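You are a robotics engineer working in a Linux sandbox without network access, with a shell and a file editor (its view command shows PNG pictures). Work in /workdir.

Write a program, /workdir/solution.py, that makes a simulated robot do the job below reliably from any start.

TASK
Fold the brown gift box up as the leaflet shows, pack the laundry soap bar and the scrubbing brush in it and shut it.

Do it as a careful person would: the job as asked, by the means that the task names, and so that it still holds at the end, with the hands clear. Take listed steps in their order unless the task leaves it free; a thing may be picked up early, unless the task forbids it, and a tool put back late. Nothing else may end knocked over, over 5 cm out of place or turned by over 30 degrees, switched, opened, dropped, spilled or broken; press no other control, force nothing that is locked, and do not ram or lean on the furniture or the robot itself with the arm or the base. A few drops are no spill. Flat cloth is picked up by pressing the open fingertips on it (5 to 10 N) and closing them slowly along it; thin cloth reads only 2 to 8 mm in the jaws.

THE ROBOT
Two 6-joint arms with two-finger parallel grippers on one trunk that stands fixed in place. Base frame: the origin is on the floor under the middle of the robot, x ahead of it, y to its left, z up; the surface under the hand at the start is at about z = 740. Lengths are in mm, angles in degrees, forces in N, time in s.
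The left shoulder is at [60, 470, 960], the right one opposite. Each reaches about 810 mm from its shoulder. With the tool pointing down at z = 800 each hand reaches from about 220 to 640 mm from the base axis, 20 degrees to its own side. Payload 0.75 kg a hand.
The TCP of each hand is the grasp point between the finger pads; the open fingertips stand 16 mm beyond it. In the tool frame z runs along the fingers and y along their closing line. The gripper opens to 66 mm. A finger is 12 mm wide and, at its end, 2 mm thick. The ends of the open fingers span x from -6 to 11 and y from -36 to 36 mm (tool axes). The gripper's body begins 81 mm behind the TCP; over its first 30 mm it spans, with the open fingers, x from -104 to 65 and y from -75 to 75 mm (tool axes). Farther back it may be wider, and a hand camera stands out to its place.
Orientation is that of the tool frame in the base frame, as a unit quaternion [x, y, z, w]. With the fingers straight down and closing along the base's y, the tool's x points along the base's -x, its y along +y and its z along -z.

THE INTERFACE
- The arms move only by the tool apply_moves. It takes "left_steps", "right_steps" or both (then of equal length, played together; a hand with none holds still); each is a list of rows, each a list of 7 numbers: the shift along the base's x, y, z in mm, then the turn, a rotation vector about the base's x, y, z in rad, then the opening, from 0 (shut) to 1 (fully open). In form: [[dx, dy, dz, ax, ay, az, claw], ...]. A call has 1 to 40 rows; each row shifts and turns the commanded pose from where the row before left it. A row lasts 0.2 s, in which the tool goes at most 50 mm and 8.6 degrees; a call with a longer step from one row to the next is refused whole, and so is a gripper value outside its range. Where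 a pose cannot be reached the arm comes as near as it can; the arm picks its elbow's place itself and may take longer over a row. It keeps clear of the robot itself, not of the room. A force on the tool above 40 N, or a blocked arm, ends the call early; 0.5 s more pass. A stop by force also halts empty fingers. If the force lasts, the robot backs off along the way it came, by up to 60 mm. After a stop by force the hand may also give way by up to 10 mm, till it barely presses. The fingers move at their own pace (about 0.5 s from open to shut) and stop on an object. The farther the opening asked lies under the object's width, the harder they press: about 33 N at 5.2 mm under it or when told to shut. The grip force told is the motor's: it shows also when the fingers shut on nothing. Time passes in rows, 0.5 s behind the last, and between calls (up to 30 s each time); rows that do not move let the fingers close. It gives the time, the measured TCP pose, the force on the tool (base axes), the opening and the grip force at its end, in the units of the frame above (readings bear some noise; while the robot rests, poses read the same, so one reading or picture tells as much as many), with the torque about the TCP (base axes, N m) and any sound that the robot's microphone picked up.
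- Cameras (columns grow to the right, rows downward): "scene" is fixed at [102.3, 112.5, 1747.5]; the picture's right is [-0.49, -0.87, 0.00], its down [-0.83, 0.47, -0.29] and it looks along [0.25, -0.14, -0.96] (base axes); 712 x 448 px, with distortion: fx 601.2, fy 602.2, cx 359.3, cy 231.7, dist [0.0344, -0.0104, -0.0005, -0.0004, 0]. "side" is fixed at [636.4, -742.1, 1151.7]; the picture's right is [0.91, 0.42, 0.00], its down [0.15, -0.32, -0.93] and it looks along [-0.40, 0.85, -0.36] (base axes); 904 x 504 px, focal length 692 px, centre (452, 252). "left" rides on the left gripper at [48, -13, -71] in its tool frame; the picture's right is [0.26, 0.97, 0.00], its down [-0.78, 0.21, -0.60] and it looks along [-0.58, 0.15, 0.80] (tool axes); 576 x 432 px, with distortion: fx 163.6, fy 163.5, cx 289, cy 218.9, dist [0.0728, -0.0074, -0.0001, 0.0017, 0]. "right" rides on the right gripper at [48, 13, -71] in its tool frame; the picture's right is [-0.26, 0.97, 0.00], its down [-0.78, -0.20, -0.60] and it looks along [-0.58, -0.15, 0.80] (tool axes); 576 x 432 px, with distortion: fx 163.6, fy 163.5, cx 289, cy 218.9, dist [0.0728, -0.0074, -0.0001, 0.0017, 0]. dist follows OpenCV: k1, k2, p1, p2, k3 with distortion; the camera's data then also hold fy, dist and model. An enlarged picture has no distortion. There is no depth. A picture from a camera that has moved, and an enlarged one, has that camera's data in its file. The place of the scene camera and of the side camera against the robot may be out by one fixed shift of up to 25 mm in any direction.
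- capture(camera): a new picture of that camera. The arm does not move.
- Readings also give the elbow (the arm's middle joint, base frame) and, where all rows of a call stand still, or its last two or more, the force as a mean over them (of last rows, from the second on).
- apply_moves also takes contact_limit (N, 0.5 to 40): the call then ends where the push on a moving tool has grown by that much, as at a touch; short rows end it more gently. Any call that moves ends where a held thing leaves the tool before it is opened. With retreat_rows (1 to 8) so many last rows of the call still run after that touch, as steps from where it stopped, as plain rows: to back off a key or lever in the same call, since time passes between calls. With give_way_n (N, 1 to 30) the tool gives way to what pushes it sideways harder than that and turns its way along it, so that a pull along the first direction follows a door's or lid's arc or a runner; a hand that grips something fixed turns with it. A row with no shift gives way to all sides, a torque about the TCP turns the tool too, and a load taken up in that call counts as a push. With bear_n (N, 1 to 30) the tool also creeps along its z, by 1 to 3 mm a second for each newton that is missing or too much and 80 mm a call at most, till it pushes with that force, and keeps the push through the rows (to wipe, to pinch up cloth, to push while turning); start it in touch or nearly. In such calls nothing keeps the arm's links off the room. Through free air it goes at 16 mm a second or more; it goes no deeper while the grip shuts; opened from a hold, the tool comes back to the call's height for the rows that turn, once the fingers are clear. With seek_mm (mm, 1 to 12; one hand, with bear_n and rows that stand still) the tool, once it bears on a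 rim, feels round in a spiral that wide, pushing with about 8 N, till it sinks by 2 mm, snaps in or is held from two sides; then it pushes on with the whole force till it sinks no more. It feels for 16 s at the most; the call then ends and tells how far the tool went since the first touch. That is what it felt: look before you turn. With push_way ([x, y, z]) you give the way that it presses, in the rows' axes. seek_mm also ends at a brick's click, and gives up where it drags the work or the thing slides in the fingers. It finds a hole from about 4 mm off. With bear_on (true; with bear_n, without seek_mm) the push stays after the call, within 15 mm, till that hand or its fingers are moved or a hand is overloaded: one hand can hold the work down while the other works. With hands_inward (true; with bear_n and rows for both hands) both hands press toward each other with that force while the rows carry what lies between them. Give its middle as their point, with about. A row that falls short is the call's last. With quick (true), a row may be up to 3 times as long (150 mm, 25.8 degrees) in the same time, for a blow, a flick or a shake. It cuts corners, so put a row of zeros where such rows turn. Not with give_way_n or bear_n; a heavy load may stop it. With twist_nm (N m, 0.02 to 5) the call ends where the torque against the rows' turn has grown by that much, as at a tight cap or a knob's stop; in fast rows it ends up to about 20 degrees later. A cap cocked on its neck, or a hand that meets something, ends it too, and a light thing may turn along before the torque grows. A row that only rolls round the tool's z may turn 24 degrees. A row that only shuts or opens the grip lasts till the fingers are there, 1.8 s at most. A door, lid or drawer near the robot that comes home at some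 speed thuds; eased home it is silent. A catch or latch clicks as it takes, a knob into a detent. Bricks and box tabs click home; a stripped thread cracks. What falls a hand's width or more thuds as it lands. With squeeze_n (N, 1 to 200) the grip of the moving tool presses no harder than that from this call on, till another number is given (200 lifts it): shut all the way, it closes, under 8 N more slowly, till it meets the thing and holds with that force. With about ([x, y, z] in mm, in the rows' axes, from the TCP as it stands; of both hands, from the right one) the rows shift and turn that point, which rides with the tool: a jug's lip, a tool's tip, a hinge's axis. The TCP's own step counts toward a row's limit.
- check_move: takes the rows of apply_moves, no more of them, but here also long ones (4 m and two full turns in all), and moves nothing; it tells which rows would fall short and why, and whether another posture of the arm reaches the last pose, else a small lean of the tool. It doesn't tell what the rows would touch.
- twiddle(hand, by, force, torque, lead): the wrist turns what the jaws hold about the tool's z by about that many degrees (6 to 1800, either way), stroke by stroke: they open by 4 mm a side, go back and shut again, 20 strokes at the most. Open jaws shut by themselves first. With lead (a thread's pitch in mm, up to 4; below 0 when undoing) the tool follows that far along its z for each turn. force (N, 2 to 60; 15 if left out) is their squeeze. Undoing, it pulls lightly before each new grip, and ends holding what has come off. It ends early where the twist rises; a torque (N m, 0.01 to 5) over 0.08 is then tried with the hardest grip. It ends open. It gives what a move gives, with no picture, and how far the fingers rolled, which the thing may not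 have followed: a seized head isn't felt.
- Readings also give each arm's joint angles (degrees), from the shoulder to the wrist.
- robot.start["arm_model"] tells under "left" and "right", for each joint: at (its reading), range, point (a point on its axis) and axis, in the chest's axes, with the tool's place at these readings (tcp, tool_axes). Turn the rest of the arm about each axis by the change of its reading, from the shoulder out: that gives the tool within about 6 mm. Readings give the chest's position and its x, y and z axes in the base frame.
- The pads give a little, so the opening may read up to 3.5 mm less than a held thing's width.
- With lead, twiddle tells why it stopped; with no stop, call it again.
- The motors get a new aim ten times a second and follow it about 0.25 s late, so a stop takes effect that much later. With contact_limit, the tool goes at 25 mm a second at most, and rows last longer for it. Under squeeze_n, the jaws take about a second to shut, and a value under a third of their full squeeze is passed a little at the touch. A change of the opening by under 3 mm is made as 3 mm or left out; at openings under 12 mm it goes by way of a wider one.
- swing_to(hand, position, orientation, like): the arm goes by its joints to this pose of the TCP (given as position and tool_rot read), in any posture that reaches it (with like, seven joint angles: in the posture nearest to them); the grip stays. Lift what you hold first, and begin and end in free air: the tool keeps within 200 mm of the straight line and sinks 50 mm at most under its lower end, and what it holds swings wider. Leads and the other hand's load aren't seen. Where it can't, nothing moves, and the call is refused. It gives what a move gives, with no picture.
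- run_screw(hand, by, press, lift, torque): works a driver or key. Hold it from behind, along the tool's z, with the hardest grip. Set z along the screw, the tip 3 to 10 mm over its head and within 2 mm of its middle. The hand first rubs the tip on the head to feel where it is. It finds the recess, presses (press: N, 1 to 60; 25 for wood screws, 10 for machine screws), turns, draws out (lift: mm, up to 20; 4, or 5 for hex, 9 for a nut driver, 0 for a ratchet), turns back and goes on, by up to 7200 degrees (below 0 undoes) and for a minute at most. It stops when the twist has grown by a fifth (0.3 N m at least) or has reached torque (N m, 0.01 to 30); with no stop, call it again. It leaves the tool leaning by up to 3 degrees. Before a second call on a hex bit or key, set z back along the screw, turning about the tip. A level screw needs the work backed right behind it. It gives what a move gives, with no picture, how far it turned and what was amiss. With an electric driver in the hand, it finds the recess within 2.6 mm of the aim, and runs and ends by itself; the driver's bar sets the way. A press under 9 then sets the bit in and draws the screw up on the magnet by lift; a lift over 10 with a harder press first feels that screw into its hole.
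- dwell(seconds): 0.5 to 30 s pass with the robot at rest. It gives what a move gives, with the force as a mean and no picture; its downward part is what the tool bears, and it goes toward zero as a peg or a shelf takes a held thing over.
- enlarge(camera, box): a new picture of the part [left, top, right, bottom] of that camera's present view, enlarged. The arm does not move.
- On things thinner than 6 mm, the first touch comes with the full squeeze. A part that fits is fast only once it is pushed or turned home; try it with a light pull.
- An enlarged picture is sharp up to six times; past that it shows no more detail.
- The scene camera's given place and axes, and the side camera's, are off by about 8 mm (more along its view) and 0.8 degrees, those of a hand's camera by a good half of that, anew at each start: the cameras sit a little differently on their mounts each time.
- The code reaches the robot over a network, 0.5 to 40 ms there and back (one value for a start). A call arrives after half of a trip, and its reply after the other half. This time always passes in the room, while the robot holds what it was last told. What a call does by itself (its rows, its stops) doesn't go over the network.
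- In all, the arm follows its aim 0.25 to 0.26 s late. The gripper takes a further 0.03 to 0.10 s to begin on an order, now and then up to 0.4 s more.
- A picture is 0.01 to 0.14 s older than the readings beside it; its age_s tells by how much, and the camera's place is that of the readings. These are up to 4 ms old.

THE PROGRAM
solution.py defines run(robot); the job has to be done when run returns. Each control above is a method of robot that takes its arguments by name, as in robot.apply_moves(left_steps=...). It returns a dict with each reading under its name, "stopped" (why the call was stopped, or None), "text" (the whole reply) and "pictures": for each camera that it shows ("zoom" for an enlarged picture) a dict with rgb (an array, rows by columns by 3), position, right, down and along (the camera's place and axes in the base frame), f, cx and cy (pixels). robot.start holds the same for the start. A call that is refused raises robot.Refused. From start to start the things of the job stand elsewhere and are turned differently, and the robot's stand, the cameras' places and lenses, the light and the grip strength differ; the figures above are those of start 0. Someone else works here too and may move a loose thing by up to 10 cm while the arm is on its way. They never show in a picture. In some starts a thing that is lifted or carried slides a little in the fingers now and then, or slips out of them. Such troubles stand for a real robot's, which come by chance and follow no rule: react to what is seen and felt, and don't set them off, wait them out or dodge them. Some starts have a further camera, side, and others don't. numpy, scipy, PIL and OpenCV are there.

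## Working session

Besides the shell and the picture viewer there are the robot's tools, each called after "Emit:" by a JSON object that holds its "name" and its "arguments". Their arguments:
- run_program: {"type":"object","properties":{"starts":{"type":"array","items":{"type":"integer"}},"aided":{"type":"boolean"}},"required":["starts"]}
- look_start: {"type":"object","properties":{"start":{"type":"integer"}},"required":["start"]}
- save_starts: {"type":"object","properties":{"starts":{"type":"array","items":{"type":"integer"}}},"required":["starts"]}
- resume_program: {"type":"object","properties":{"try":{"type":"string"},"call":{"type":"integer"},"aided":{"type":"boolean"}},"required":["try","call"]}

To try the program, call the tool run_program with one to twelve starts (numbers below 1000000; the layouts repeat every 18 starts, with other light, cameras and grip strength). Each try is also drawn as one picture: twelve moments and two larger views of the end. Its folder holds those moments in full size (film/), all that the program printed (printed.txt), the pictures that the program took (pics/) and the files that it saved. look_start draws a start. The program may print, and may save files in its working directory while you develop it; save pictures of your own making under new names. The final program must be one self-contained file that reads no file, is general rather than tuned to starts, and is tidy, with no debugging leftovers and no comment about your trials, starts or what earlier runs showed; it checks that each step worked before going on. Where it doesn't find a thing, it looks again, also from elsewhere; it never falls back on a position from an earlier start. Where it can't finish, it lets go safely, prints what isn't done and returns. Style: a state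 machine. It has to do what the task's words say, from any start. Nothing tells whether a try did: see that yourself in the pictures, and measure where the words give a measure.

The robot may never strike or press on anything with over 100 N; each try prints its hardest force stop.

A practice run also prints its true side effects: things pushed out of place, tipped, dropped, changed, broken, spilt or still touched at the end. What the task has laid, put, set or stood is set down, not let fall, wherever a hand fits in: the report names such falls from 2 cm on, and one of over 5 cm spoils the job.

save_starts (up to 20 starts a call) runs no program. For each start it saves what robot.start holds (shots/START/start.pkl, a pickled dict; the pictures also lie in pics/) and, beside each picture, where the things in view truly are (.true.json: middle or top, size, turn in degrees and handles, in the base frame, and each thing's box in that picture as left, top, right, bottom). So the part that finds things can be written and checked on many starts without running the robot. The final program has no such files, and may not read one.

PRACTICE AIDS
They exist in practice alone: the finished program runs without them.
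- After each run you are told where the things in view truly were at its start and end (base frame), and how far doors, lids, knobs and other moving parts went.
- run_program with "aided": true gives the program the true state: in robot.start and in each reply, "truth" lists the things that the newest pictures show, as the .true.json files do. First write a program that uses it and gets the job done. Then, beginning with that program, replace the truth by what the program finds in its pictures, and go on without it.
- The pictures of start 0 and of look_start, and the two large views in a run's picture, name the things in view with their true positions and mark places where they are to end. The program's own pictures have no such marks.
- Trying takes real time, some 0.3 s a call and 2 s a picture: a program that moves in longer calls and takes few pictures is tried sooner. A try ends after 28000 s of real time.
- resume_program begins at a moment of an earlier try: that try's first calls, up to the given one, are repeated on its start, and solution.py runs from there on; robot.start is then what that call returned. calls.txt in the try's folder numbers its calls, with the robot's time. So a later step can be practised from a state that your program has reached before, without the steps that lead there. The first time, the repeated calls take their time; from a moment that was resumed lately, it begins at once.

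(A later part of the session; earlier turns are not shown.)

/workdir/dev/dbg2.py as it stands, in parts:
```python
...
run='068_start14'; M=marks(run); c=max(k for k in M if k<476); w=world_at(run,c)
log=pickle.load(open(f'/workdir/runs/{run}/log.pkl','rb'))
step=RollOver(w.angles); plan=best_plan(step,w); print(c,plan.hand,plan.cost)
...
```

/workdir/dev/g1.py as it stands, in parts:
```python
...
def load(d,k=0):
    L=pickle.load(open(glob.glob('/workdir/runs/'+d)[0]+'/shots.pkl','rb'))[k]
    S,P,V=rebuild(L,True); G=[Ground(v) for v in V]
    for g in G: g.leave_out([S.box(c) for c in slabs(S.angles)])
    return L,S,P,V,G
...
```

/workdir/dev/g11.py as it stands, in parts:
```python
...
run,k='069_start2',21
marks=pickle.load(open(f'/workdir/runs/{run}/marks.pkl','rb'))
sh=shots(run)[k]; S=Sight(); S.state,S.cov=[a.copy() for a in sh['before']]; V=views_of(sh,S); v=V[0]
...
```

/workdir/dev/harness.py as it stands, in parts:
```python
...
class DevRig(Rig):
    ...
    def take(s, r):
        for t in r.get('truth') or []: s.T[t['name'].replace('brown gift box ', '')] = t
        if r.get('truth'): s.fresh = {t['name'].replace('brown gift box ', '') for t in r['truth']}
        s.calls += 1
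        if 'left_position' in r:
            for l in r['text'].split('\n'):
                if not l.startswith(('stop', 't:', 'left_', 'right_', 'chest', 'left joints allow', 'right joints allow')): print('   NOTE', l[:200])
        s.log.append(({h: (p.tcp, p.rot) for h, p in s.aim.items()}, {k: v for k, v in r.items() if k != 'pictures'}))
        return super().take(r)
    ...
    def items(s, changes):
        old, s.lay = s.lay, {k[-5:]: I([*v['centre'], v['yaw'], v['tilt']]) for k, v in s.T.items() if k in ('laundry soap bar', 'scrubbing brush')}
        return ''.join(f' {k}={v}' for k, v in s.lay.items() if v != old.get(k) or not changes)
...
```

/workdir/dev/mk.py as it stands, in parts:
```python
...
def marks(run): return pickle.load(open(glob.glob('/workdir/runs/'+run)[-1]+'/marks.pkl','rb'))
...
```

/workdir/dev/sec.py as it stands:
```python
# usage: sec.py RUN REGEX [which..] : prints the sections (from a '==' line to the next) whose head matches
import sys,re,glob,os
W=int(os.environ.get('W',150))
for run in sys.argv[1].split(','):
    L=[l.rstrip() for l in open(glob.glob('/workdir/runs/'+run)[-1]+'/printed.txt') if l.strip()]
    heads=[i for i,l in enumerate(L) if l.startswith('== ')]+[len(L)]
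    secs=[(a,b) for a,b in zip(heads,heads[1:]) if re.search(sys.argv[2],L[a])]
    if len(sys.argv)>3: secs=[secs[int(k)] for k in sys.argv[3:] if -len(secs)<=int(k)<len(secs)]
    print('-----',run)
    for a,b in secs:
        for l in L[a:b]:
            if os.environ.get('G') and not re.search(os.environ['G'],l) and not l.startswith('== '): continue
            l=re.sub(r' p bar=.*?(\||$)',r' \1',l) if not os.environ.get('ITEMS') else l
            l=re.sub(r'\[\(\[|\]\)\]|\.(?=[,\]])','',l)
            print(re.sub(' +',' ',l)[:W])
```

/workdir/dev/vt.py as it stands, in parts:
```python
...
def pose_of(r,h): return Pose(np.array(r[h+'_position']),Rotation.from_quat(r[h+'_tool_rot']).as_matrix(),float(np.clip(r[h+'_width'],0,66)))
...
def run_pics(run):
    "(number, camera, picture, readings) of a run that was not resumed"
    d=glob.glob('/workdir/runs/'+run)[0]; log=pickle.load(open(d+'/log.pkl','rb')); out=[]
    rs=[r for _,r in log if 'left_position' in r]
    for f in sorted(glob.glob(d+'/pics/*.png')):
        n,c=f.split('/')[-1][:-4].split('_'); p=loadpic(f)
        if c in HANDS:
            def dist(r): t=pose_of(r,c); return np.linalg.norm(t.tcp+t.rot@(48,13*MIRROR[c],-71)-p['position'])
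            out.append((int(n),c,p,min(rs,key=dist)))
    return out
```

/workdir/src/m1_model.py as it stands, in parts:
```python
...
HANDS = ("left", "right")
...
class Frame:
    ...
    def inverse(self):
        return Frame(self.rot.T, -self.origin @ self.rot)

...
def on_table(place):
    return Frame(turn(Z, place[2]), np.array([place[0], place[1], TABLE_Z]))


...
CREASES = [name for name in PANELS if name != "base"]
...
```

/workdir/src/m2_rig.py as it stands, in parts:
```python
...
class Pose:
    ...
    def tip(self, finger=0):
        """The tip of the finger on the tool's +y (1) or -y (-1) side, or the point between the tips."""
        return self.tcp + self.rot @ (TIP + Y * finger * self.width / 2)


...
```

```bash
cd /workdir; for s in 19 20 22 23 24 25 27 28 31 33 34 35; do echo "-- $s"; grep -E 'TROUBLE|Not done' runs/070_start$s/printed.txt | sed -E 's/Not done.*Last trouble/ND/' | cut -c1-150; done
```

```text
-- 19
ND: the steps had no effect
-- 20
-- 22
-- 23
-- 24
   TROUBLE axis2: axis -2 is out of bounds for array of dimension 1 t=952 #723 (321,-36,-27) 
   TROUBLE axis2: axis -2 is out of bounds for array of dimension 1 t=954 #727 (321,-36,-27) 
   TROUBLE axis2: axis -2 is out of bounds for array of dimension 1 t=956 #731 (321,-36,-27) 
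   TROUBLE axis2: axis -2 is out of bounds for array of dimension 1 t=957 #735 (321,-36,-27) 
   TROUBLE axis2: axis -2 is out of bounds for array of dimension 1 t=958 #739 (321,-36,-27) 
ND: axis2: axis -2 is out of bounds for array of dimension 1
-- 25
-- 27
   TROUBLE the soap bar has been moved t=1019 #770 (386,28,-20) 
   TROUBLE the box is not where it was t=1123 #852 (377,-6,-18) 
   TROUBLE the box is not where it was t=1156 #877 (356,-42,-30) 
   TROUBLE the box is not where it was t=1210 #913 (351,-21,-37) 
-- 28
   TROUBLE the flap did not go in t=928 #729 (330,-110,-35) 
   TROUBLE the box is not where it was t=961 #753 (293,-178,-29) bw=81 l=27 lbe=89 rbe=89 p bar=331,-179,757,60,0 brush=270,-142,758,-121,0
   TROUBLE stopped in row 1 (left hand): the force on the tool passed its limit at 40 N (the readings are from after the  t=1003 #784 (296,-231,-29) l
   TROUBLE the box is not where it was t=1057 #823 (326,-167,-6)  brush=291,-149,758,-98,0
   TROUBLE the box is not where it was t=1092 #848 (322,-210,1) 
ND: the box is not where it was
-- 31
-- 33
   TROUBLE axis2: axis -2 is out of bounds for array of dimension 1 t=948 #718 (378,4,-28) 
   TROUBLE axis2: axis -2 is out of bounds for array of dimension 1 t=994 #758 (378,4,-28) 
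   TROUBLE axis2: axis -2 is out of bounds for array of dimension 1 t=996 #762 (378,4,-28) 
   TROUBLE axis2: axis -2 is out of bounds for array of dimension 1 t=998 #766 (378,4,-28) 
   TROUBLE axis2: axis -2 is out of bounds for array of dimension 1 t=999 #770 (378,4,-28) 
ND: axis2: axis -2 is out of bounds for array of dimension 1
-- 34
-- 35
   TROUBLE the brush is not between the fingers t=35 #27 (349,199,74) 
   TROUBLE stopped in row 2 (left hand): the force on the tool passed its limit at 41 N (the readings are from after the  t=892 #660 (545,-99,33) lf=2
```

```bash
cd /workdir; for s in 24 33 25 22; do echo "-- $s"; python3 dev/sec.py 070_start$s 'RaiseBack' | sed -E 's/ A [^ ]+ F [^ ]+//' | cut -c1-200; done; echo; grep -E "^==|done" runs/070_start19/printed.txt | tail -12 | cut -c1-200; grep -E "^==" runs/070_start19/printed.txt | tail -32 | cut -c1-60 | uniq -c
```

```text
-- 24
----- 070_start24
== RaiseBack back wall left cost 2.0 z 1,-2,-10 tip -82,190,35 anchor 30,-12,3 -2,1,-10
 glance err 7,1,0 lfe+5
 glance err 5,2,0 lfe+5
 gripped 3.0 tip -84,190,34 F 0,-2,-11 t=840 #633 (304,-29,-71) llw=92
 raised 2.4 tip -88,63,114 F 4,-2,-5 t=844 #634 (304,-29,-71) bw=78 l=0.8 lbe=89 llw=91
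 raised 2.4 tip -83,123,103 F 10,5,-0 t=846 #635 (306,-30,-72) bw=43 l=12 lbe=88 llw=89
 done t=853 #641 (306,-30,-72) fw=90 wt=91 iw=88 bw=22 l=-0.9? lf=52? ls=91 lfe=90 lbe=87 llw=89 rs=91 rfe=90 rbe=93 rlw=94 | err 7,2,-0 bw-4 lfe+5 ll
#### PACK t=853 #641 (306,-30,-72) fw=90 wt=91 iw=88 bw=22 l=-0.9? lf=52? ls=91 lfe=90 lbe=87 llw=89 rs=91 rfe=90 rbe=93 rlw=94 
-- 33
----- 070_start33
== RaiseBack back wall left cost 1.5 z 1,-5,-9 tip -83,190,35 anchor 30,-12,3 -3,2,-9
 glance err -2,-3,-0
 glance err -3,-2,-1
 gripped 2.7 tip -84,190,33 F 5,-1,-8 t=849 #638 (377,4,-28) llw=92
 raised 2.7 tip -86,46,114 F 13,-8,-5 t=853 #639 (377,4,-28) bw=88
 raised 2.4 tip -87,120,107 F -3,5,2 t=856 #640 (377,4,-28) bw=46 l=9 llw=89
 done t=864 #646 (378,4,-28) fw=90 wt=88 iw=91 bw=28? lf=45 ls=91 lfe=90 lbe=91 llw=88 rs=89 rfe=90 rbe=94 rlw=95? | err -3,-4,-0
#### PACK t=864 #646 (378,4,-28) fw=90 wt=88 iw=91 bw=28? lf=45 ls=91 lfe=90 lbe=91 llw=88 rs=89 rfe=90 rbe=94 rlw=95? 
-- 25
----- 070_start25
== RaiseBack back wall left cost 1.0 z -0,-5,-9 tip -83,190,35 anchor 30,-12,3 -3,2,-9
 glance err 1,2,-0 iw+4 lfe+5 rfe-5
 glance err 1,1,0 iw+4 lfe+5 rfe-5
 gripped 1.8 tip -84,190,35 F -1,-2,0 t=1025 #744 (371,3,-36)
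 raised 2.1 tip -85,51,118 F 12,-6,-6 t=1029 #745 (371,3,-36) bw=85
 raised 1.8 tip -84,123,109 F -4,2,-0 t=1031 #746 (371,3,-36) bw=45 l=6.8 llw=94
 done t=1041 #752 (372,4,-36) fw=90 wt=94 iw=86 bw=27? lf=51 ls=90 lfe=90 lbe=92 llw=94 rs=91 rfe=90 rbe=92 rlw=93? | err 0,0,-0 iw+4 lfe+6 rfe-5
#### PACK t=1041 #752 (372,4,-36) fw=90 wt=94 iw=86 bw=27? lf=51 ls=90 lfe=90 lbe=92 llw=94 rs=91 rfe=90 rbe=92 rlw=93? 
-- 22
----- 070_start22
== RaiseBack back wall left cost 1.5 z -0,-5,-9 tip -83,190,35 anchor 30,-12,3 -3,2,-9
 glance err 3,-0,-0 lfe+4 rfe-5 rbe+4
 glance err 1,-2,-0 lfe+4 rfe-5 rbe+4
 gripped 1.9 tip -82,192,37 F 6,0,-0 t=924 #677 (413,4,-37)
 raised 2.2 tip -83,53,117 F 10,-6,-6 t=928 #678 (412,4,-36) bw=79 l=8.7 llw=95
 raised 1.9 tip -84,125,106 F -6,2,-1 t=930 #679 (412,4,-37) bw=40 l=14 llw=93
 done t=940 #685 (413,5,-36) fw=90 wt=92 iw=87 bw=23? l=-0.8 lf=50 ls=90 lfe=90 lbe=92 llw=93 rs=91 rfe=90 rbe=94 rlw=92? | err 2,-1,-0 lfe+5 rfe-5
#### PACK t=940 #685 (413,5,-36) fw=90 wt=92 iw=87 bw=23? l=-0.8 lf=50 ls=90 lfe=90 lbe=92 llw=93 rs=91 rfe=90 rbe=94 rlw=92? 

== Move to 435,0,9 cpu 168
== Move to 435,0,9 cpu 173
== Move to 435,0,9 cpu 179
== Move to 435,0,9 cpu 185
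== Move to 435,0,9 cpu 190
== Move to 435,0,9 cpu 196
== Move to 435,0,9 cpu 201
== Move to 435,0,9 cpu 207
== Move to 435,0,9 cpu 214
== Move to 435,0,9 cpu 220
== Move to 435,0,9 cpu 226
Not done: roll the front wall over the ears and lock its tabs; fold the lid's wings and flap; raise the back wall; pack the soap bar and the brush; shut the lid; see that the lid stays shut. Last trou
      1 == StandSide right side right cost 0.8 z -4,3,-8 tip 114,-32
      1 == Move to 435,0,9 cpu 66
      1 == Carry box left cost 0.1 z 0,-2,-10 tip -91,0,37
      1 == Nick inner wall right cost 1.2 z 2,1,-10 tip 14,-169,3
      1 == Move to 435,0,9 cpu 73
      1 == Move to 435,0,9 cpu 79
      1 == Move to 435,0,9 cpu 85
      1 == Move to 435,0,9 cpu 90
      1 == Move to 435,0,9 cpu 96
      1 == Move to 435,0,9 cpu 101
      1 == Move to 435,0,9 cpu 107
      1 == Move to 435,0,9 cpu 112
      1 == Move to 435,0,9 cpu 118
      1 == Move to 435,0,9 cpu 123
      1 == Move to 435,0,9 cpu 129
      1 == Move to 435,0,9 cpu 135
      1 == Move to 435,0,9 cpu 141
      1 == Move to 435,0,9 cpu 146
      1 == Move to 435,0,9 cpu 151
      1 == Move to 435,0,9 cpu 157
      1 == Move to 435,0,9 cpu 162
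      1 == Move to 435,0,9 cpu 168
      1 == Move to 435,0,9 cpu 173
      1 == Move to 435,0,9 cpu 179
      1 == Move to 435,0,9 cpu 185
      1 == Move to 435,0,9 cpu 190
      1 == Move to 435,0,9 cpu 196
      1 == Move to 435,0,9 cpu 201
      1 == Move to 435,0,9 cpu 207
      1 == Move to 435,0,9 cpu 214
      1 == Move to 435,0,9 cpu 220
      1 == Move to 435,0,9 cpu 226
```

```bash
cd /workdir; for s in 24 33 25; do echo "-- $s"; sed -n '/#### PACK/,$p' runs/070_start$s/printed.txt | grep -E "^==|done|####" | sed -E 's/fw=[^ ]+ wt=[^ ]+ iw=[^ ]+//; s/ls=.*(\||$)/|/' | cut -c1-150 | head -14; done
```

```text
-- 24
#### PACK t=853 #641 (306,-30,-72)  bw=22 l=-0.9? lf=52? |
== Pack soap bar right cost 0.0 z -0,-1,-10 tip 33,5,16
   done t=874 #659 (306,-30,-72)  bw=22 l=-0.9 lf=52? |
== Pack brush right cost 0.0 z 0,1,-10 tip -33,5,16
   done t=897 #677 (306,-30,-72)  bw=22 l=-0.9 lf=52? |
#### SHUT t=897 #677 (306,-30,-72)  bw=22 l=-0.9 lf=52? |
== Move to 323,-30,333 cpu 110
== Carry box right cost 0.0 z 0,0,-10 tip 92,0,37
   done t=912 #688 (321,-36,-27)  bw=22 l=-1.1 lf=52 |
== ShutLid lid left cost 1.4 z -0,-7,-7 tip 18,283,45 anchor 18,-71,61 -3,6,-7
   done t=952 #723 (321,-36,-27)  bw=11 l=-3.1 lf=48 |
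   done t=954 #727 (321,-36,-27)  bw=11 l=-3.1 lf=48 |
   done t=956 #731 (321,-36,-27)  bw=11 l=-3.1 lf=48 |
   done t=957 #735 (321,-36,-27)  bw=11 l=-3.1 lf=48 |
-- 33
#### PACK t=864 #646 (378,4,-28)  bw=28? lf=45 |
== Pack brush right cost 0.5 z 0,1,-10 tip -33,5,16
   done t=886 #665 (378,4,-28)  bw=28 lf=45 |
== Pack soap bar right cost 1.0 z 1,1,-10 tip 33,5,16
   done t=907 #683 (378,4,-28)  bw=28 lf=45 |
#### SHUT t=907 #683 (378,4,-28)  bw=28 lf=45 |
== ShutLid lid left cost 1.7 z -0,-7,-7 tip 18,274,65 anchor 18,-71,61 -3,6,-7
   done t=948 #718 (378,4,-28)  bw=17 l=-2.9 lf=43 |
   done t=950 #722 (378,4,-28)  bw=17 l=-2.9 lf=43 |
== ShutLid lid left cost 3.6 z -0,-7,-7 tip -0,289,26 anchor 0,-71,61 -3,6,-7
   done t=994 #758 (378,4,-28)  bw=7.4 l=-3.1 lf=40? |
   done t=996 #762 (378,4,-28)  bw=7.4 l=-3.1 lf=40? |
   done t=998 #766 (378,4,-28)  bw=7.4 l=-3.1 lf=40? |
   done t=999 #770 (378,4,-28)  bw=7.4 l=-3.1 lf=40? |
-- 25
#### PACK t=1041 #752 (372,4,-36)  bw=27? lf=51 |
== Pack soap bar right cost 0.2 z 0,2,-10 tip 33,5,16
   done t=1064 #769 (372,4,-36)  bw=27 lf=51 |
== Pack brush right cost 1.9 z 0,4,-9 tip -33,5,16
   done t=1088 #787 (372,4,-36)  bw=27 lf=51 |
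#### SHUT t=1088 #787 (372,4,-36)  bw=27 lf=51 |
== ShutLid lid left cost 2.1 z 3,-6,-7 tip 19,279,62 anchor 18,-71,61 -3,6,-7
   done t=1130 #821 (371,1,-36)  bw=88 l=95 lf=85 |
#### CHECK t=1130 #821 (371,1,-36)  bw=88 l=95 lf=85 |
   done t=1138 #826 (371,1,-36)  bw=88 l=95 lf=85 |
```

```bash
cd /workdir; for s in 27; do echo "-- $s"; python3 dev/sec.py 070_start$s 'ShutLid' | sed -E 's/fw=[^ ]+ wt=[^ ]+ iw=[^ ]+//; s/ t=[0-9]+//' | cut -c1-190; done
```

```text
-- 27
----- 070_start27
== ShutLid lid left cost 2.0 z -0,-7,-7 tip -0,274,66 anchor 0,-71,61 -1,7,-7
 glance err 7,2,0 lfe+7 llw+14
 glance err 6,1,-0 lfe+6 llw+14
 over tip 4,4,148 F 12,-9,-11 A 3,-68,63 F -0,2,-16 #847 (386,25,-20^1)  bw=91 l=38
 down tip 8,-4,120 F 2,-5,-14 A -4,-127,103 F -0,-0,4 #849 (377,-6,-18) fw=90 llw=85 rbe=94
 glance err 16,36,-2 l+16 lfe+7 llw+16
 TROUBLE the box is not where it was #852 (377,-6,-18)
 done #860 (375,-9,-17)  bw=44 l=18 lf=48 ls=91 lfe=90 lbe=93 llw=84 rs=91? rfe=90 rbe=93? rlw=95 | err 7,2,0 bw-14 l+30 lf-5 
== ShutLid lid left cost 1.3 z -0,-6,-8 tip 17,173,52 anchor 18,-71,61 -1,7,-7
 glance err 7,2,0 bw-17 l+29 lf-4 lfe+7 llw+16
 glance err 9,0,-1 bw-17 l+29 lf-4 lfe+7 llw+16
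 over tip 40,26,120 F 8,-12,-2 A 20,-64,63 F 2,10,-22 #871 (378,-9,-19^5)  bw=91 l=38 lfe=91 rfe=91
 down tip 26,-8,108 F 9,-6,-5 A 21,-126,106 F 0,-1,4 #873 (356,-42,-30) fw=90 lf=38 lfe=90 rfe=90
 glance err 28,33,12 wt-4 iw+4 l+23 lf+6 lfe+7 llw+16
 TROUBLE the box is not where it was #877 (356,-42,-30)
 done #885 (351,-44,-32)  bw=44 l=20 lf=48 ls=91 lfe=90 lbe=91 llw=84 rs=91 rfe=90 rbe=92? rlw=95? | err 6,2,1 wt-4 iw+4 bw-6 
== ShutLid lid left cost 1.5 z -0,-7,-7 tip 17,179,54 anchor 18,-71,61 -3,6,-7
 glance err 6,3,0 l+4 lfe+6 llw+14 rbe+5
 glance err 4,2,1 l+4 lfe+6 llw+14
 over tip 24,20,136 F 11,-7,-7 A 22,-62,60 F -2,0,-16 #907 (375,16,-32) fw=90 bw=90 l=39
 down tip 25,-7,114 F -1,-1,-6 A 15,-125,106 F -0,-1,4 #909 (351,-21,-37) fw=90
 glance err 27,39,6 l+21 lfe+6 llw+15 rbe+5
 TROUBLE the box is not where it was #913 (351,-21,-37)
 done #921 (345,-22,-36)  bw=44 l=20 lf=48 ls=91 lfe=90 lbe=90 llw=83 rs=91 rfe=90 rbe=90? rlw=95? | err 7,3,0 bw+59 l+58 lf+4
#### CHECK #921 (345,-22,-36)  bw=44 l=20 lf=48 ls=91 lfe=90 lbe=90 llw=83 rs=91 rfe=90 rbe=90? rlw=95? 
 done #926 (345,-22,-36)  bw=44 l=20 lf=48 ls=91 lfe=90 lbe=90 llw=83 rs=91? rfe=90 rbe=90? rlw=95 | err 7,4,-0 bw+59 l+59 lf+
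The box is folded, packed and shut.
END #926 (345,-22,-36)  bw=44 l=20 lf=48 ls=91 lfe=90 lbe=90 llw=83 rs=91? rfe=90 rbe=90? rlw=95 
```

```bash
cd /workdir; for s in 24 33; do echo "-- $s"; python3 dev/sec.py 070_start$s 'ShutLid' 0 | sed -E 's/fw=[^ ]+ wt=[^ ]+ iw=[^ ]+//; s/ t=[0-9]+//' | cut -c1-170 | head -8; done; python3 dev/sec.py 070_start28 'ShutLid' 0 | sed -E 's/fw=[^ ]+ wt=[^ ]+ iw=[^ ]+//; s/ t=[0-9]+//' | cut -c1-150 | head -30; for s in 27 28; do echo "-- $s"; grep -E "^==|llw=" runs/070_start$s/printed.txt | sed -n '/Nick left lid/,$p' | grep -oE "^== \w+ \w+ \w+|^ +\w+|llw=[0-9.?]+|llw[+-][0-9]+" | tr '\n' ' ' | sed 's/  */ /g; s/==/\n==/g' | grep llw | cut -c1-260; done
```

```text
-- 24
----- 070_start24
== ShutLid lid left cost 1.4 z -0,-7,-7 tip 18,283,45 anchor 18,-71,61 -3,6,-7
 glance err 6,2,-1 l+4 lfe+6 rfe-5
 glance err 6,1,0 l+4 lfe+6 rfe-6
 over tip 16,-6,138 F 7,-4,-1 A 19,-66,61 F -1,-1,-16 #699 (321,-36,-27) fw=90 bw=11 l=-3.1 lf=48? rfe=91
 down tip 17,-12,105 F -1,0,-2 A 15,-126,106 F -0,-1,4 #701 (321,-36,-27) fw=90 rfe=90
 glance err 5,1,0 bw+80 l+71 lfe+6 rfe-5
 poised 154 tip 18,-12,105 F -1,0,-2 A 16,-111,93 F 1,4,-2 #704 (321,-36,-27)
-- 33
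----- 070_start33
== ShutLid lid left cost 1.7 z -0,-7,-7 tip 18,274,65 anchor 18,-71,61 -3,6,-7
 glance err -4,-3,-1 rfe-6
 glance err -3,-2,-1 rfe-7
 over tip 17,-7,139 F 8,-2,-0 A 20,-67,63 F 1,1,-15 #694 (378,4,-28) fw=90 bw=17 l=-2.9 lf=43? rfe=91
 down tip 19,-13,106 F -0,0,-3 A 17,-126,106 F 1,-0,4 #696 (378,4,-28) fw=90 rfe=90
 glance err -5,-2,-0 bw+74 l+71 rfe-6
 poised 155 tip 20,-13,104 F 2,-0,-2 A 14,-112,93 F -3,-5,4 #700 (378,4,-28)
----- 070_start28
== ShutLid lid left cost 1.4 z -0,-7,-7 tip 18,276,62 anchor 18,-71,61 -3,6,-7
 glance err 1,-5,-1 wt-5 iw+6 lfe+4 rfe-4
 glance err 1,-4,-1 wt-5 iw+6 lfe+4 rfe-4
 over tip 24,4,149 F 15,-10,-12 A 23,-65,60 F -2,2,-17 #674 (346,-30,-28^1) bw=91 l=38
 down tip 30,-8,136 F 4,-5,-20 A 16,-126,105 F 1,0,4 #676 (340,-53,-31) llw=85
 glance err 1,0,-1 wt-5 iw+5 lfe+4 rfe-4
 poised 132 tip 25,11,136 F 4,-5,-21 A 15,-112,90 F 1,4,-1 #680 (340,-53,-32) llw=84
 lag -1,-1,-0 / -11,1,-17 tip 35,-1,122 F 10,-8,-15 A 16,-94,80 F 1,5,-2 #681 (335,-77,-33)
 lag -1,-1,-1 / -11,2,-16 tip 35,-2,122 F -1,-4,-20 A 15,-84,74 F 1,5,-2 #682 (335,-79,-33)
 lag -1,-0,-1 / -11,2,-16 tip 35,-2,122 F -7,-5,-21 A 16,-75,71 F 0,7,-2 #683 (335,-79,-33) lf=62
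 lag 2,6,5 / -11,1,-17 tip 35,-2,122 F 1,-10,-25 A 16,-73,62 F 2,18,1 #684 (335,-79,-33) lf=73
 lag 1,5,5 / -12,1,-17 tip 36,-1,122 F 5,-12,-25 A 17,-71,63 F -1,14,9 #685 (335,-79,-33) bw=90
 lag -0,3,3 / -13,-1,-17 tip 36,1,123 F 10,-16,-26 A 17,-68,65 F -2,13,10 #686 (335,-79,-33) bw=88 l=40 lf=73
 lag 0,3,3 / -14,-1,-20 tip 36,1,123 F 16,-17,-26 A 16,-69,65 F -1,15,10 #687 (336,-79,-33)
 lag -2,4,1 / -16,-1,-20 tip 38,2,123 F 12,-18,-27 A 19,-66,67 F -0,22,4 #688 (337,-80,-33)
 lag -1,5,2 / -17,-2,-20 tip 39,3,123 F 17,-18,-29 A 19,-65,66 F -1,24,2 #689 (337,-81,-33) lf=75 brush=316,-48,758,-126,0
 lag -2,5,3 / -17,-2,-20 tip 39,3,123 F 13,-17,-27 A 20,-65,65 F -2,20,3 #690 (337,-81,-33) brush=316,-49,758,-126,0
 lag -2,5,3 / -17,-2,-20 tip 39,3,123 F 12,-16,-26 A 20,-65,65 F -2,19,3 #691 (337,-81,-33)
 lag -2,5,3 / -17,-2,-20 tip 39,3,123 F 9,-15,-25 A 20,-65,65 F -2,19,4 #692 (337,-81,-33)
 lag -2,6,4 / -17,-2,-20 tip 39,3,123 F 6,-14,-24 A 20,-65,64 F -1,18,4 #693 (338,-81,-33)
 lag -2,6,4 / -17,-2,-20 tip 39,3,123 F 6,-15,-25 A 20,-65,64 F -2,18,4 #694 (338,-81,-33)
 let go tip 32,-2,125 F -3,0,-1 A 15,-126,105 F -1,-4,3 #696 (334,-80,-34) bw=90 l=37 lf=52
 glance err 2,7,0 wt-5 iw+5 l+14 lfe+4 llw+4 rfe-4
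 poised 133 tip 26,19,125 F -5,-1,-1 A 15,-112,90 F -1,-1,-3 #698 (334,-80,-34)
 lag -1,-1,-2 / -8,1,-14 tip 33,9,113 F 9,-5,-13 A 16,-94,82 F 1,4,-1 #699 (331,-96,-34) l=38
 lag -2,-1,-0 / -9,2,-14 tip 34,9,112 F -5,-3,-18 A 16,-84,73 F 1,5,-2 #700 (331,-97,-34)
 lag -1,-0,-1 / -8,2,-14 tip 34,8,112 F 2,-7,-20 A 16,-74,71 F 2,7,-2 #701 (331,-97,-34) lf=56
 lag -1,1,-1 / -8,2,-14 tip 34,8,112 F 5,-9,-21 A 16,-67,69 F 1,9,-2 #702 (331,-97,-34) lf=67
 lag -1,1,0 / -9,2,-16 tip 34,8,112 F 10,-11,-24 A 17,-66,68 F 1,8,-2 #703 (331,-97,-34) lf=68
-- 27
== Nick left lid bent llw=6.9 bent llw=14 bent llw=3.1 done llw=3.1? 
== Carry box left done llw=3.1 
== Carry box right carried llw=4.6 done llw=4.6 
== Nick lid flap done llw=4.6 
== Nick left lid bent llw=12 bent llw=20 bent llw=28 bent llw=33 bent llw=38 done llw=14 
== Nick right lid done llw=14 
== Fold right lid done llw=14 
== Fold lid flap done llw=14 
== Fold left lid lag llw=15 lag llw=26 lag llw=52 lag llw=65 lag llw=82 lag llw=102 lag llw=125 lag llw=150 press llw=165 press llw=172 done llw=96 llw=96 
== Carry box right done llw=96 
== Carry box right done llw=96 
== RaiseBack back wall gripped llw=91 raised llw=90 raised llw=86 done llw=86 llw+16 llw=86 
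== Pack soap bar done llw=86 llw+16 
== Pack soap bar done llw=86 llw+15 
== Fetch brush right done llw=86 llw+15 
== Pack brush right done llw=86 llw+14 llw=86 
== ShutLid lid left down llw=85 done llw=84 llw+16 
== ShutLid lid left done llw=84 llw+16 
== Carry box right done llw=84 llw+14 
== ShutLid lid left done llw=83 llw+15 llw=83 done llw=83 llw+15 llw=83 
-- 28
== Nick left lid bent llw=6.4 bent llw=15 bent llw=23 bent llw=30 bent llw=34 done llw=12 
== Fold lid flap done llw=12 
== Carry box right done llw=12 
== Fold left lid lag llw=12 lag llw=31 lag llw=54 lag llw=66 lag llw=86 lag llw=109 lag llw=130 lag llw=153 press llw=160 press llw=172 done llw=94 
== Nick right lid done llw=94 
== Fold right lid done llw=94 llw=94 
== Carry box right done llw=94 
== RaiseBack back wall gripped llw=93 raised llw=90 raised llw=87 done llw=87 llw=87 
== Pack brush right done llw=87 
== Pack soap bar done llw=87 llw=87 
== ShutLid lid left down llw=85 poised llw=84 let llw=81 done llw=81 
== ShutLid lid left done llw=80 
== ShutLid lid left done llw=81 
== Carry box right done llw=81 
== ShutLid lid left down llw=79 done llw=79 
== ShutLid lid left llw=79 
```

```bash
cd /workdir/dev; cat > cl.py <<'EOF'
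# cl.py RUN a b : per call, both tips (as read) in the true box frame, and true angles that changed
from vt import *
run,a,b=sys.argv[1],int(sys.argv[2]),int(sys.argv[3])
log=pickle.load(open(f'/workdir/runs/{run}/log.pkl','rb')); T={}; old={}
I=lambda v: ','.join(f'{x:.0f}' for x in v)
off=len(log)-1-max(pickle.load(open(f'/workdir/runs/{run}/marks.pkl','rb')))
first=int(open(f'/workdir/runs/{run}/printed.txt').read().split('END')[1].split('#')[1].split()[0])-(len(log)-1)
for k,(aim,r) in enumerate(log,first):
    for t in r.get('truth') or []: T[t['name'].replace('brown gift box ','')]=t
    if not a<=k<=b or 'left_position' not in r: continue
    B=T['brown gift box']; inv=on_table([*B['centre'][:2],B['yaw']]).inverse(); A={n:T[n]['now'] for n in CREASES if n in T}
    print(k,*[f"{h[0]} {I(inv(pose_of(r,h).tip()))} w{r[h+'_width']:.0f} F {I(-inv.rot@r[h+'_force'])}" for h in HANDS],I([*B['centre'][:2],B['yaw']]),*[f"{''.join(w[0] for w in n.split())}={v:.0f}" for n,v in A.items() if abs(v-old.get(n,999))>0.8]); old=A
EOF
python3 cl.py 070_start24 688 700; python3 cl.py 070_start33 683 695;  python3 cl.py 070_start25 787 799; grep -n "FINGER_EDGES\b.*=\|FINGER_CORNERS.*=\|^TIP" ../src/*.py; grep -n "lid flap\|\"lid\"\|wing" ../src/m1_model.py
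```

```text
689 l 21,284,106 w0 F 7,2,-1 r 16,-124,106 w0 F 2,4,-1 321,-36,-27 fw=90 wt=91 iw=88 bw=18 l=-2 lf=48 ls=91 lfe=90 lbe=87 llw=89 rs=89 rfe=90 rbe=93 rlw=94
691 l 22,284,105 w0 F 7,2,1 r 21,-65,103 w0 F 1,3,-1 321,-36,-27
692 l 22,284,105 w0 F 6,2,0 r 20,-64,73 w0 F -1,-1,-2 321,-36,-27
693 l 22,284,105 w0 F 7,2,-1 r 20,-64,63 w0 F -0,0,-3 321,-36,-27
694 l 22,284,105 w0 F 7,2,-1 r 20,-62,63 w0 F 2,5,-10 321,-36,-27 fw=90 rfe=91
695 l 22,284,105 w0 F 7,2,-1 r 20,-62,63 w0 F -2,-1,-15 321,-36,-27
696 l 22,284,105 w0 F 6,2,-0 r 20,-62,63 w0 F 1,0,-18 321,-36,-27
698 l 21,281,44 w0 F -2,-1,-2 r 20,-62,63 w0 F 0,-1,-18 321,-36,-27 l=-3 lf=48
699 l 22,-3,133 w0 F 7,-4,-1 r 20,-62,63 w0 F -1,-1,-16 321,-36,-27 bw=11
700 l 22,-3,133 w0 F 7,-3,-1 r 17,-123,105 w0 F 1,0,4 321,-36,-27 fw=90 rfe=90
684 l 22,277,123 w0 F 8,3,-0 r 27,-113,108 w0 F 2,4,-0 378,4,-28 fw=90 wt=88 iw=91 bw=28 l=-1 lf=43 ls=91 lfe=90 lbe=91 llw=88 rs=89 rfe=90 rbe=94 rlw=95
685 l 22,276,123 w0 F 8,3,-0 r 25,-117,104 w0 F -0,0,-1 378,4,-28
687 l 22,276,123 w0 F 8,3,0 r 25,-62,102 w0 F 2,5,-2 378,4,-28
688 l 22,276,123 w0 F 8,2,0 r 24,-63,69 w0 F -0,-1,-2 378,4,-28
689 l 22,276,123 w0 F 7,2,-1 r 26,-64,61 w0 F 1,2,-6 378,4,-28
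690 l 22,276,123 w0 F 8,2,-0 r 26,-63,61 w0 F 2,6,-11 378,4,-28 rfe=91
691 l 22,276,123 w0 F 8,2,-1 r 27,-63,60 w0 F -0,2,-16 378,4,-28
693 l 22,276,65 w0 F -2,-1,-2 r 27,-63,60 w0 F -0,2,-17 378,4,-28 l=-3
694 l 21,-7,141 w0 F 8,-2,-0 r 27,-63,60 w0 F 1,1,-15 378,4,-28 bw=17
695 l 22,-8,140 w0 F 8,-3,-1 r 20,-117,105 w0 F 0,-1,3 378,4,-28 fw=90 rfe=90
788 l 22,284,123 w0 F -1,-0,-2 r 19,-121,103 w0 F 1,4,-2 372,4,-36 fw=90 wt=94 iw=86 bw=27 l=-0 lf=51 ls=90 lfe=90 lbe=92 llw=94 rs=91 rfe=90 rbe=92 rlw=93
790 l 21,284,121 w0 F -2,-1,-1 r 25,-70,104 w0 F 1,5,-3 372,4,-36
791 l 21,284,121 w0 F -1,-1,-2 r 26,-71,69 w0 F -0,-0,-2 372,4,-36
792 l 21,284,121 w0 F -2,-0,-1 r 24,-67,62 w0 F 2,4,-2 372,4,-36
793 l 21,284,121 w0 F -2,-1,-0 r 24,-66,60 w0 F 0,4,-2 372,4,-36
794 l 21,284,121 w0 F -2,-2,-1 r 24,-64,59 w0 F 1,5,-7 372,4,-36
795 l 21,284,121 w0 F -2,-1,-2 r 24,-64,59 w0 F -0,6,-18 372,4,-36
796 l 21,284,121 w0 F -2,-1,-1 r 24,-64,59 w0 F -1,-1,-18 372,4,-36
798 l 23,283,69 w0 F -0,-1,-2 r 24,-64,59 w0 F -0,-0,-18 372,4,-36
799 l 24,6,139 w0 F 0,-1,-4 r 24,-64,59 w0 F -1,-2,-17 372,4,-36 bw=90 l=45
../src/m1_model.py:191:TIP = np.array([3.2, 0.0, 16.0])
../src/m1_model.py:233:FINGER_CORNERS = np.array([(x, y, 0.0) for x in (-6, 6) for y in (0, 2)])
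../src/m1_model.py:234:FINGER_EDGES = np.array([(x, y, -1.0) for x in (-0.34, 0.34) for y in (0.1, 0.45)])
127:        "lid": Panel("back wall", Y, 133.8, both_halves([(88, 133.8), (88, 276.8)])),
128:        "lid flap": Panel("lid", Y, 276.8, both_halves([(83, 276.8), (73, 325.4)])),
132:    wing = np.array([(87, 138.8), (106, 146.7), (120.5, 164.5), (136, 193.5), (136, 251), (87, 270.3)])
137:        panels[f"{name} lid wing"] = Panel("lid", s * X, 87.0, wing * (s, 1))
145:WINGS = ["left lid wing", "right lid wing"]
147:LID = ["back wall", "lid", "lid flap", *WINGS]
```

```bash
cd /workdir; grep -HE "^ +(over|down|poised)" runs/070_start{20,22,23,25,31,34,35,27,28}/printed.txt runs/069_start{0,3,12}/printed.txt | grep -E "over|poised" | sed -E 's/runs.//; s/.printed.txt//; s/ t=[0-9]+//; s/ A [^ ]+ F [^ ]+//' | awk '{k=$1; n[k]++; if (n[k]<=2) print}' | cut -c1-120; grep -B3 -A12 "TROUBLE stopped" runs/070_start35/printed.txt | sed -E 's/ t=[0-9]+//; s/fw=[^ ]+ wt=[^ ]+ iw=[^ ]+//' | cut -c1-150 | head -8
```

```text
070_start20:   over tip -23,1,138 F -8,-4,-2 #833 (347,38,-153) fw=90 bw=90 l=45 lbe=90 rlw=90
070_start20:   poised 153 tip -18,-13,107 F 2,1,-4 #839 (347,38,-152) 
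070_start22:   over tip -15,3,137 F -2,-0,-2 #736 (413,5,-36) bw=90 l=44
070_start22:   poised 152 tip -17,-9,109 F -1,-1,-4 #741 (413,5,-36) 
070_start23:   over tip 4,3,138 F 1,-2,-6 #675 (395,-4,-38) bw=90 l=46 lf=46
070_start23:   poised 153 tip 2,-10,107 F -1,0,-2 #680 (395,-4,-38) 
070_start25:   over tip 21,2,137 F 0,-1,-4 #799 (372,4,-36) fw=90 bw=90 l=45 lfe=91 rfe=91
070_start25:   poised 152 tip 19,-10,108 F -2,0,-4 #804 (371,4,-36) 
070_start31:   over tip 3,-1,140 F 6,-4,-2 #775 (362,24,-16) bw=90 l=45
070_start31:   poised 153 tip 1,-13,108 F -0,-0,-4 #780 (362,23,-16) l=64
070_start34:   over tip 23,-0,136 F 6,-4,-2 #722 (361,-1,-19) fw=90 bw=90 l=47
070_start34:   poised 153 tip 15,-13,106 F -0,-0,-4 #729 (361,-1,-19) l=66
070_start35:   over tip 4,0,139 F 5,-4,-2 #802 (361,30,-10) fw=90 wt=94 bw=91 l=45 brush=333,45,759,-100,0
070_start35:   poised 153 tip 3,-10,106 F -0,0,-4 #808 (360,30,-10) 
070_start27:   over tip 4,4,148 F 12,-9,-11 #847 (386,25,-20^1) fw=90 wt=91 iw=88 bw=91 l=38
070_start27:   over tip 40,26,120 F 8,-12,-2 #871 (378,-9,-19^5) fw=90 wt=94 iw=86 bw=91 l=38 lfe=91 rfe=91
070_start28:   over tip 24,4,149 F 15,-10,-12 #674 (346,-30,-28^1) bw=91 l=38
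070_start28:   poised 132 tip 25,11,136 F 4,-5,-21 #680 (340,-53,-32) llw=84
069_start0:   over tip 22,1,138 F 6,-4,-2 #718 (320,-27,-27) fw=90 wt=94 iw=86 bw=90 l=46 lfe=91 llw=89 rfe=91
069_start0:   poised 152 tip 14,-7,108 F -2,1,-4 #723 (320,-28,-27) 
069_start3:   over tip 21,2,140 F 6,-3,-1 #767 (375,-3,-28) fw=90 bw=90 l=44 lfe=91 rfe=90
069_start3:   poised 151 tip 18,-9,109 F -1,0,-4 #772 (375,-3,-29) 
069_start12:   over tip -34,-0,142 F -3,-1,-3 #683 (384,5,-37) wt=94 iw=86 bw=90 l=44
069_start12:   poised 151 tip -35,-10,111 F -1,1,-5 #688 (384,5,-37) 
   lag 1,-1,-1 tip -40,324,6 F 0,-17,2 A -57,192,5 F 1,5,-25 #657 (543,-89,34) 
   lag 1,-4,2 tip -39,321,9 F -0,-21,2 A -56,189,4 F 2,7,-27 #658 (543,-92,34) lf=9
   lag -2,-6,1 tip -36,312,23 F 1,-24,-3 A -55,186,4 F 3,9,-28 #659 (544,-97,33) lf=28
   TROUBLE stopped in row 2 (left hand): the force on the tool passed its limit at 41 N (the readings are from after the  #660 (545,-99,33) lf=22
   done #668 (548,-100,32)  lf=22 ls=90 lfe=90 lbe=96 llw=12 rs=91? rfe=90? rbe=96 rlw=95 p bar=625,-287,754,-163,0 brush=661,-193,755,173,0 | err 8,1
== Fold lid flap left cost 1.5 z -3,-4,-8 tip 2,324,13 anchor -30,192,3 4,2,-9
   glance err 7,1,0 wt-5 iw+6 lfe-4
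   glance err 6,0,-0 wt-5 iw+6 lfe-4
```

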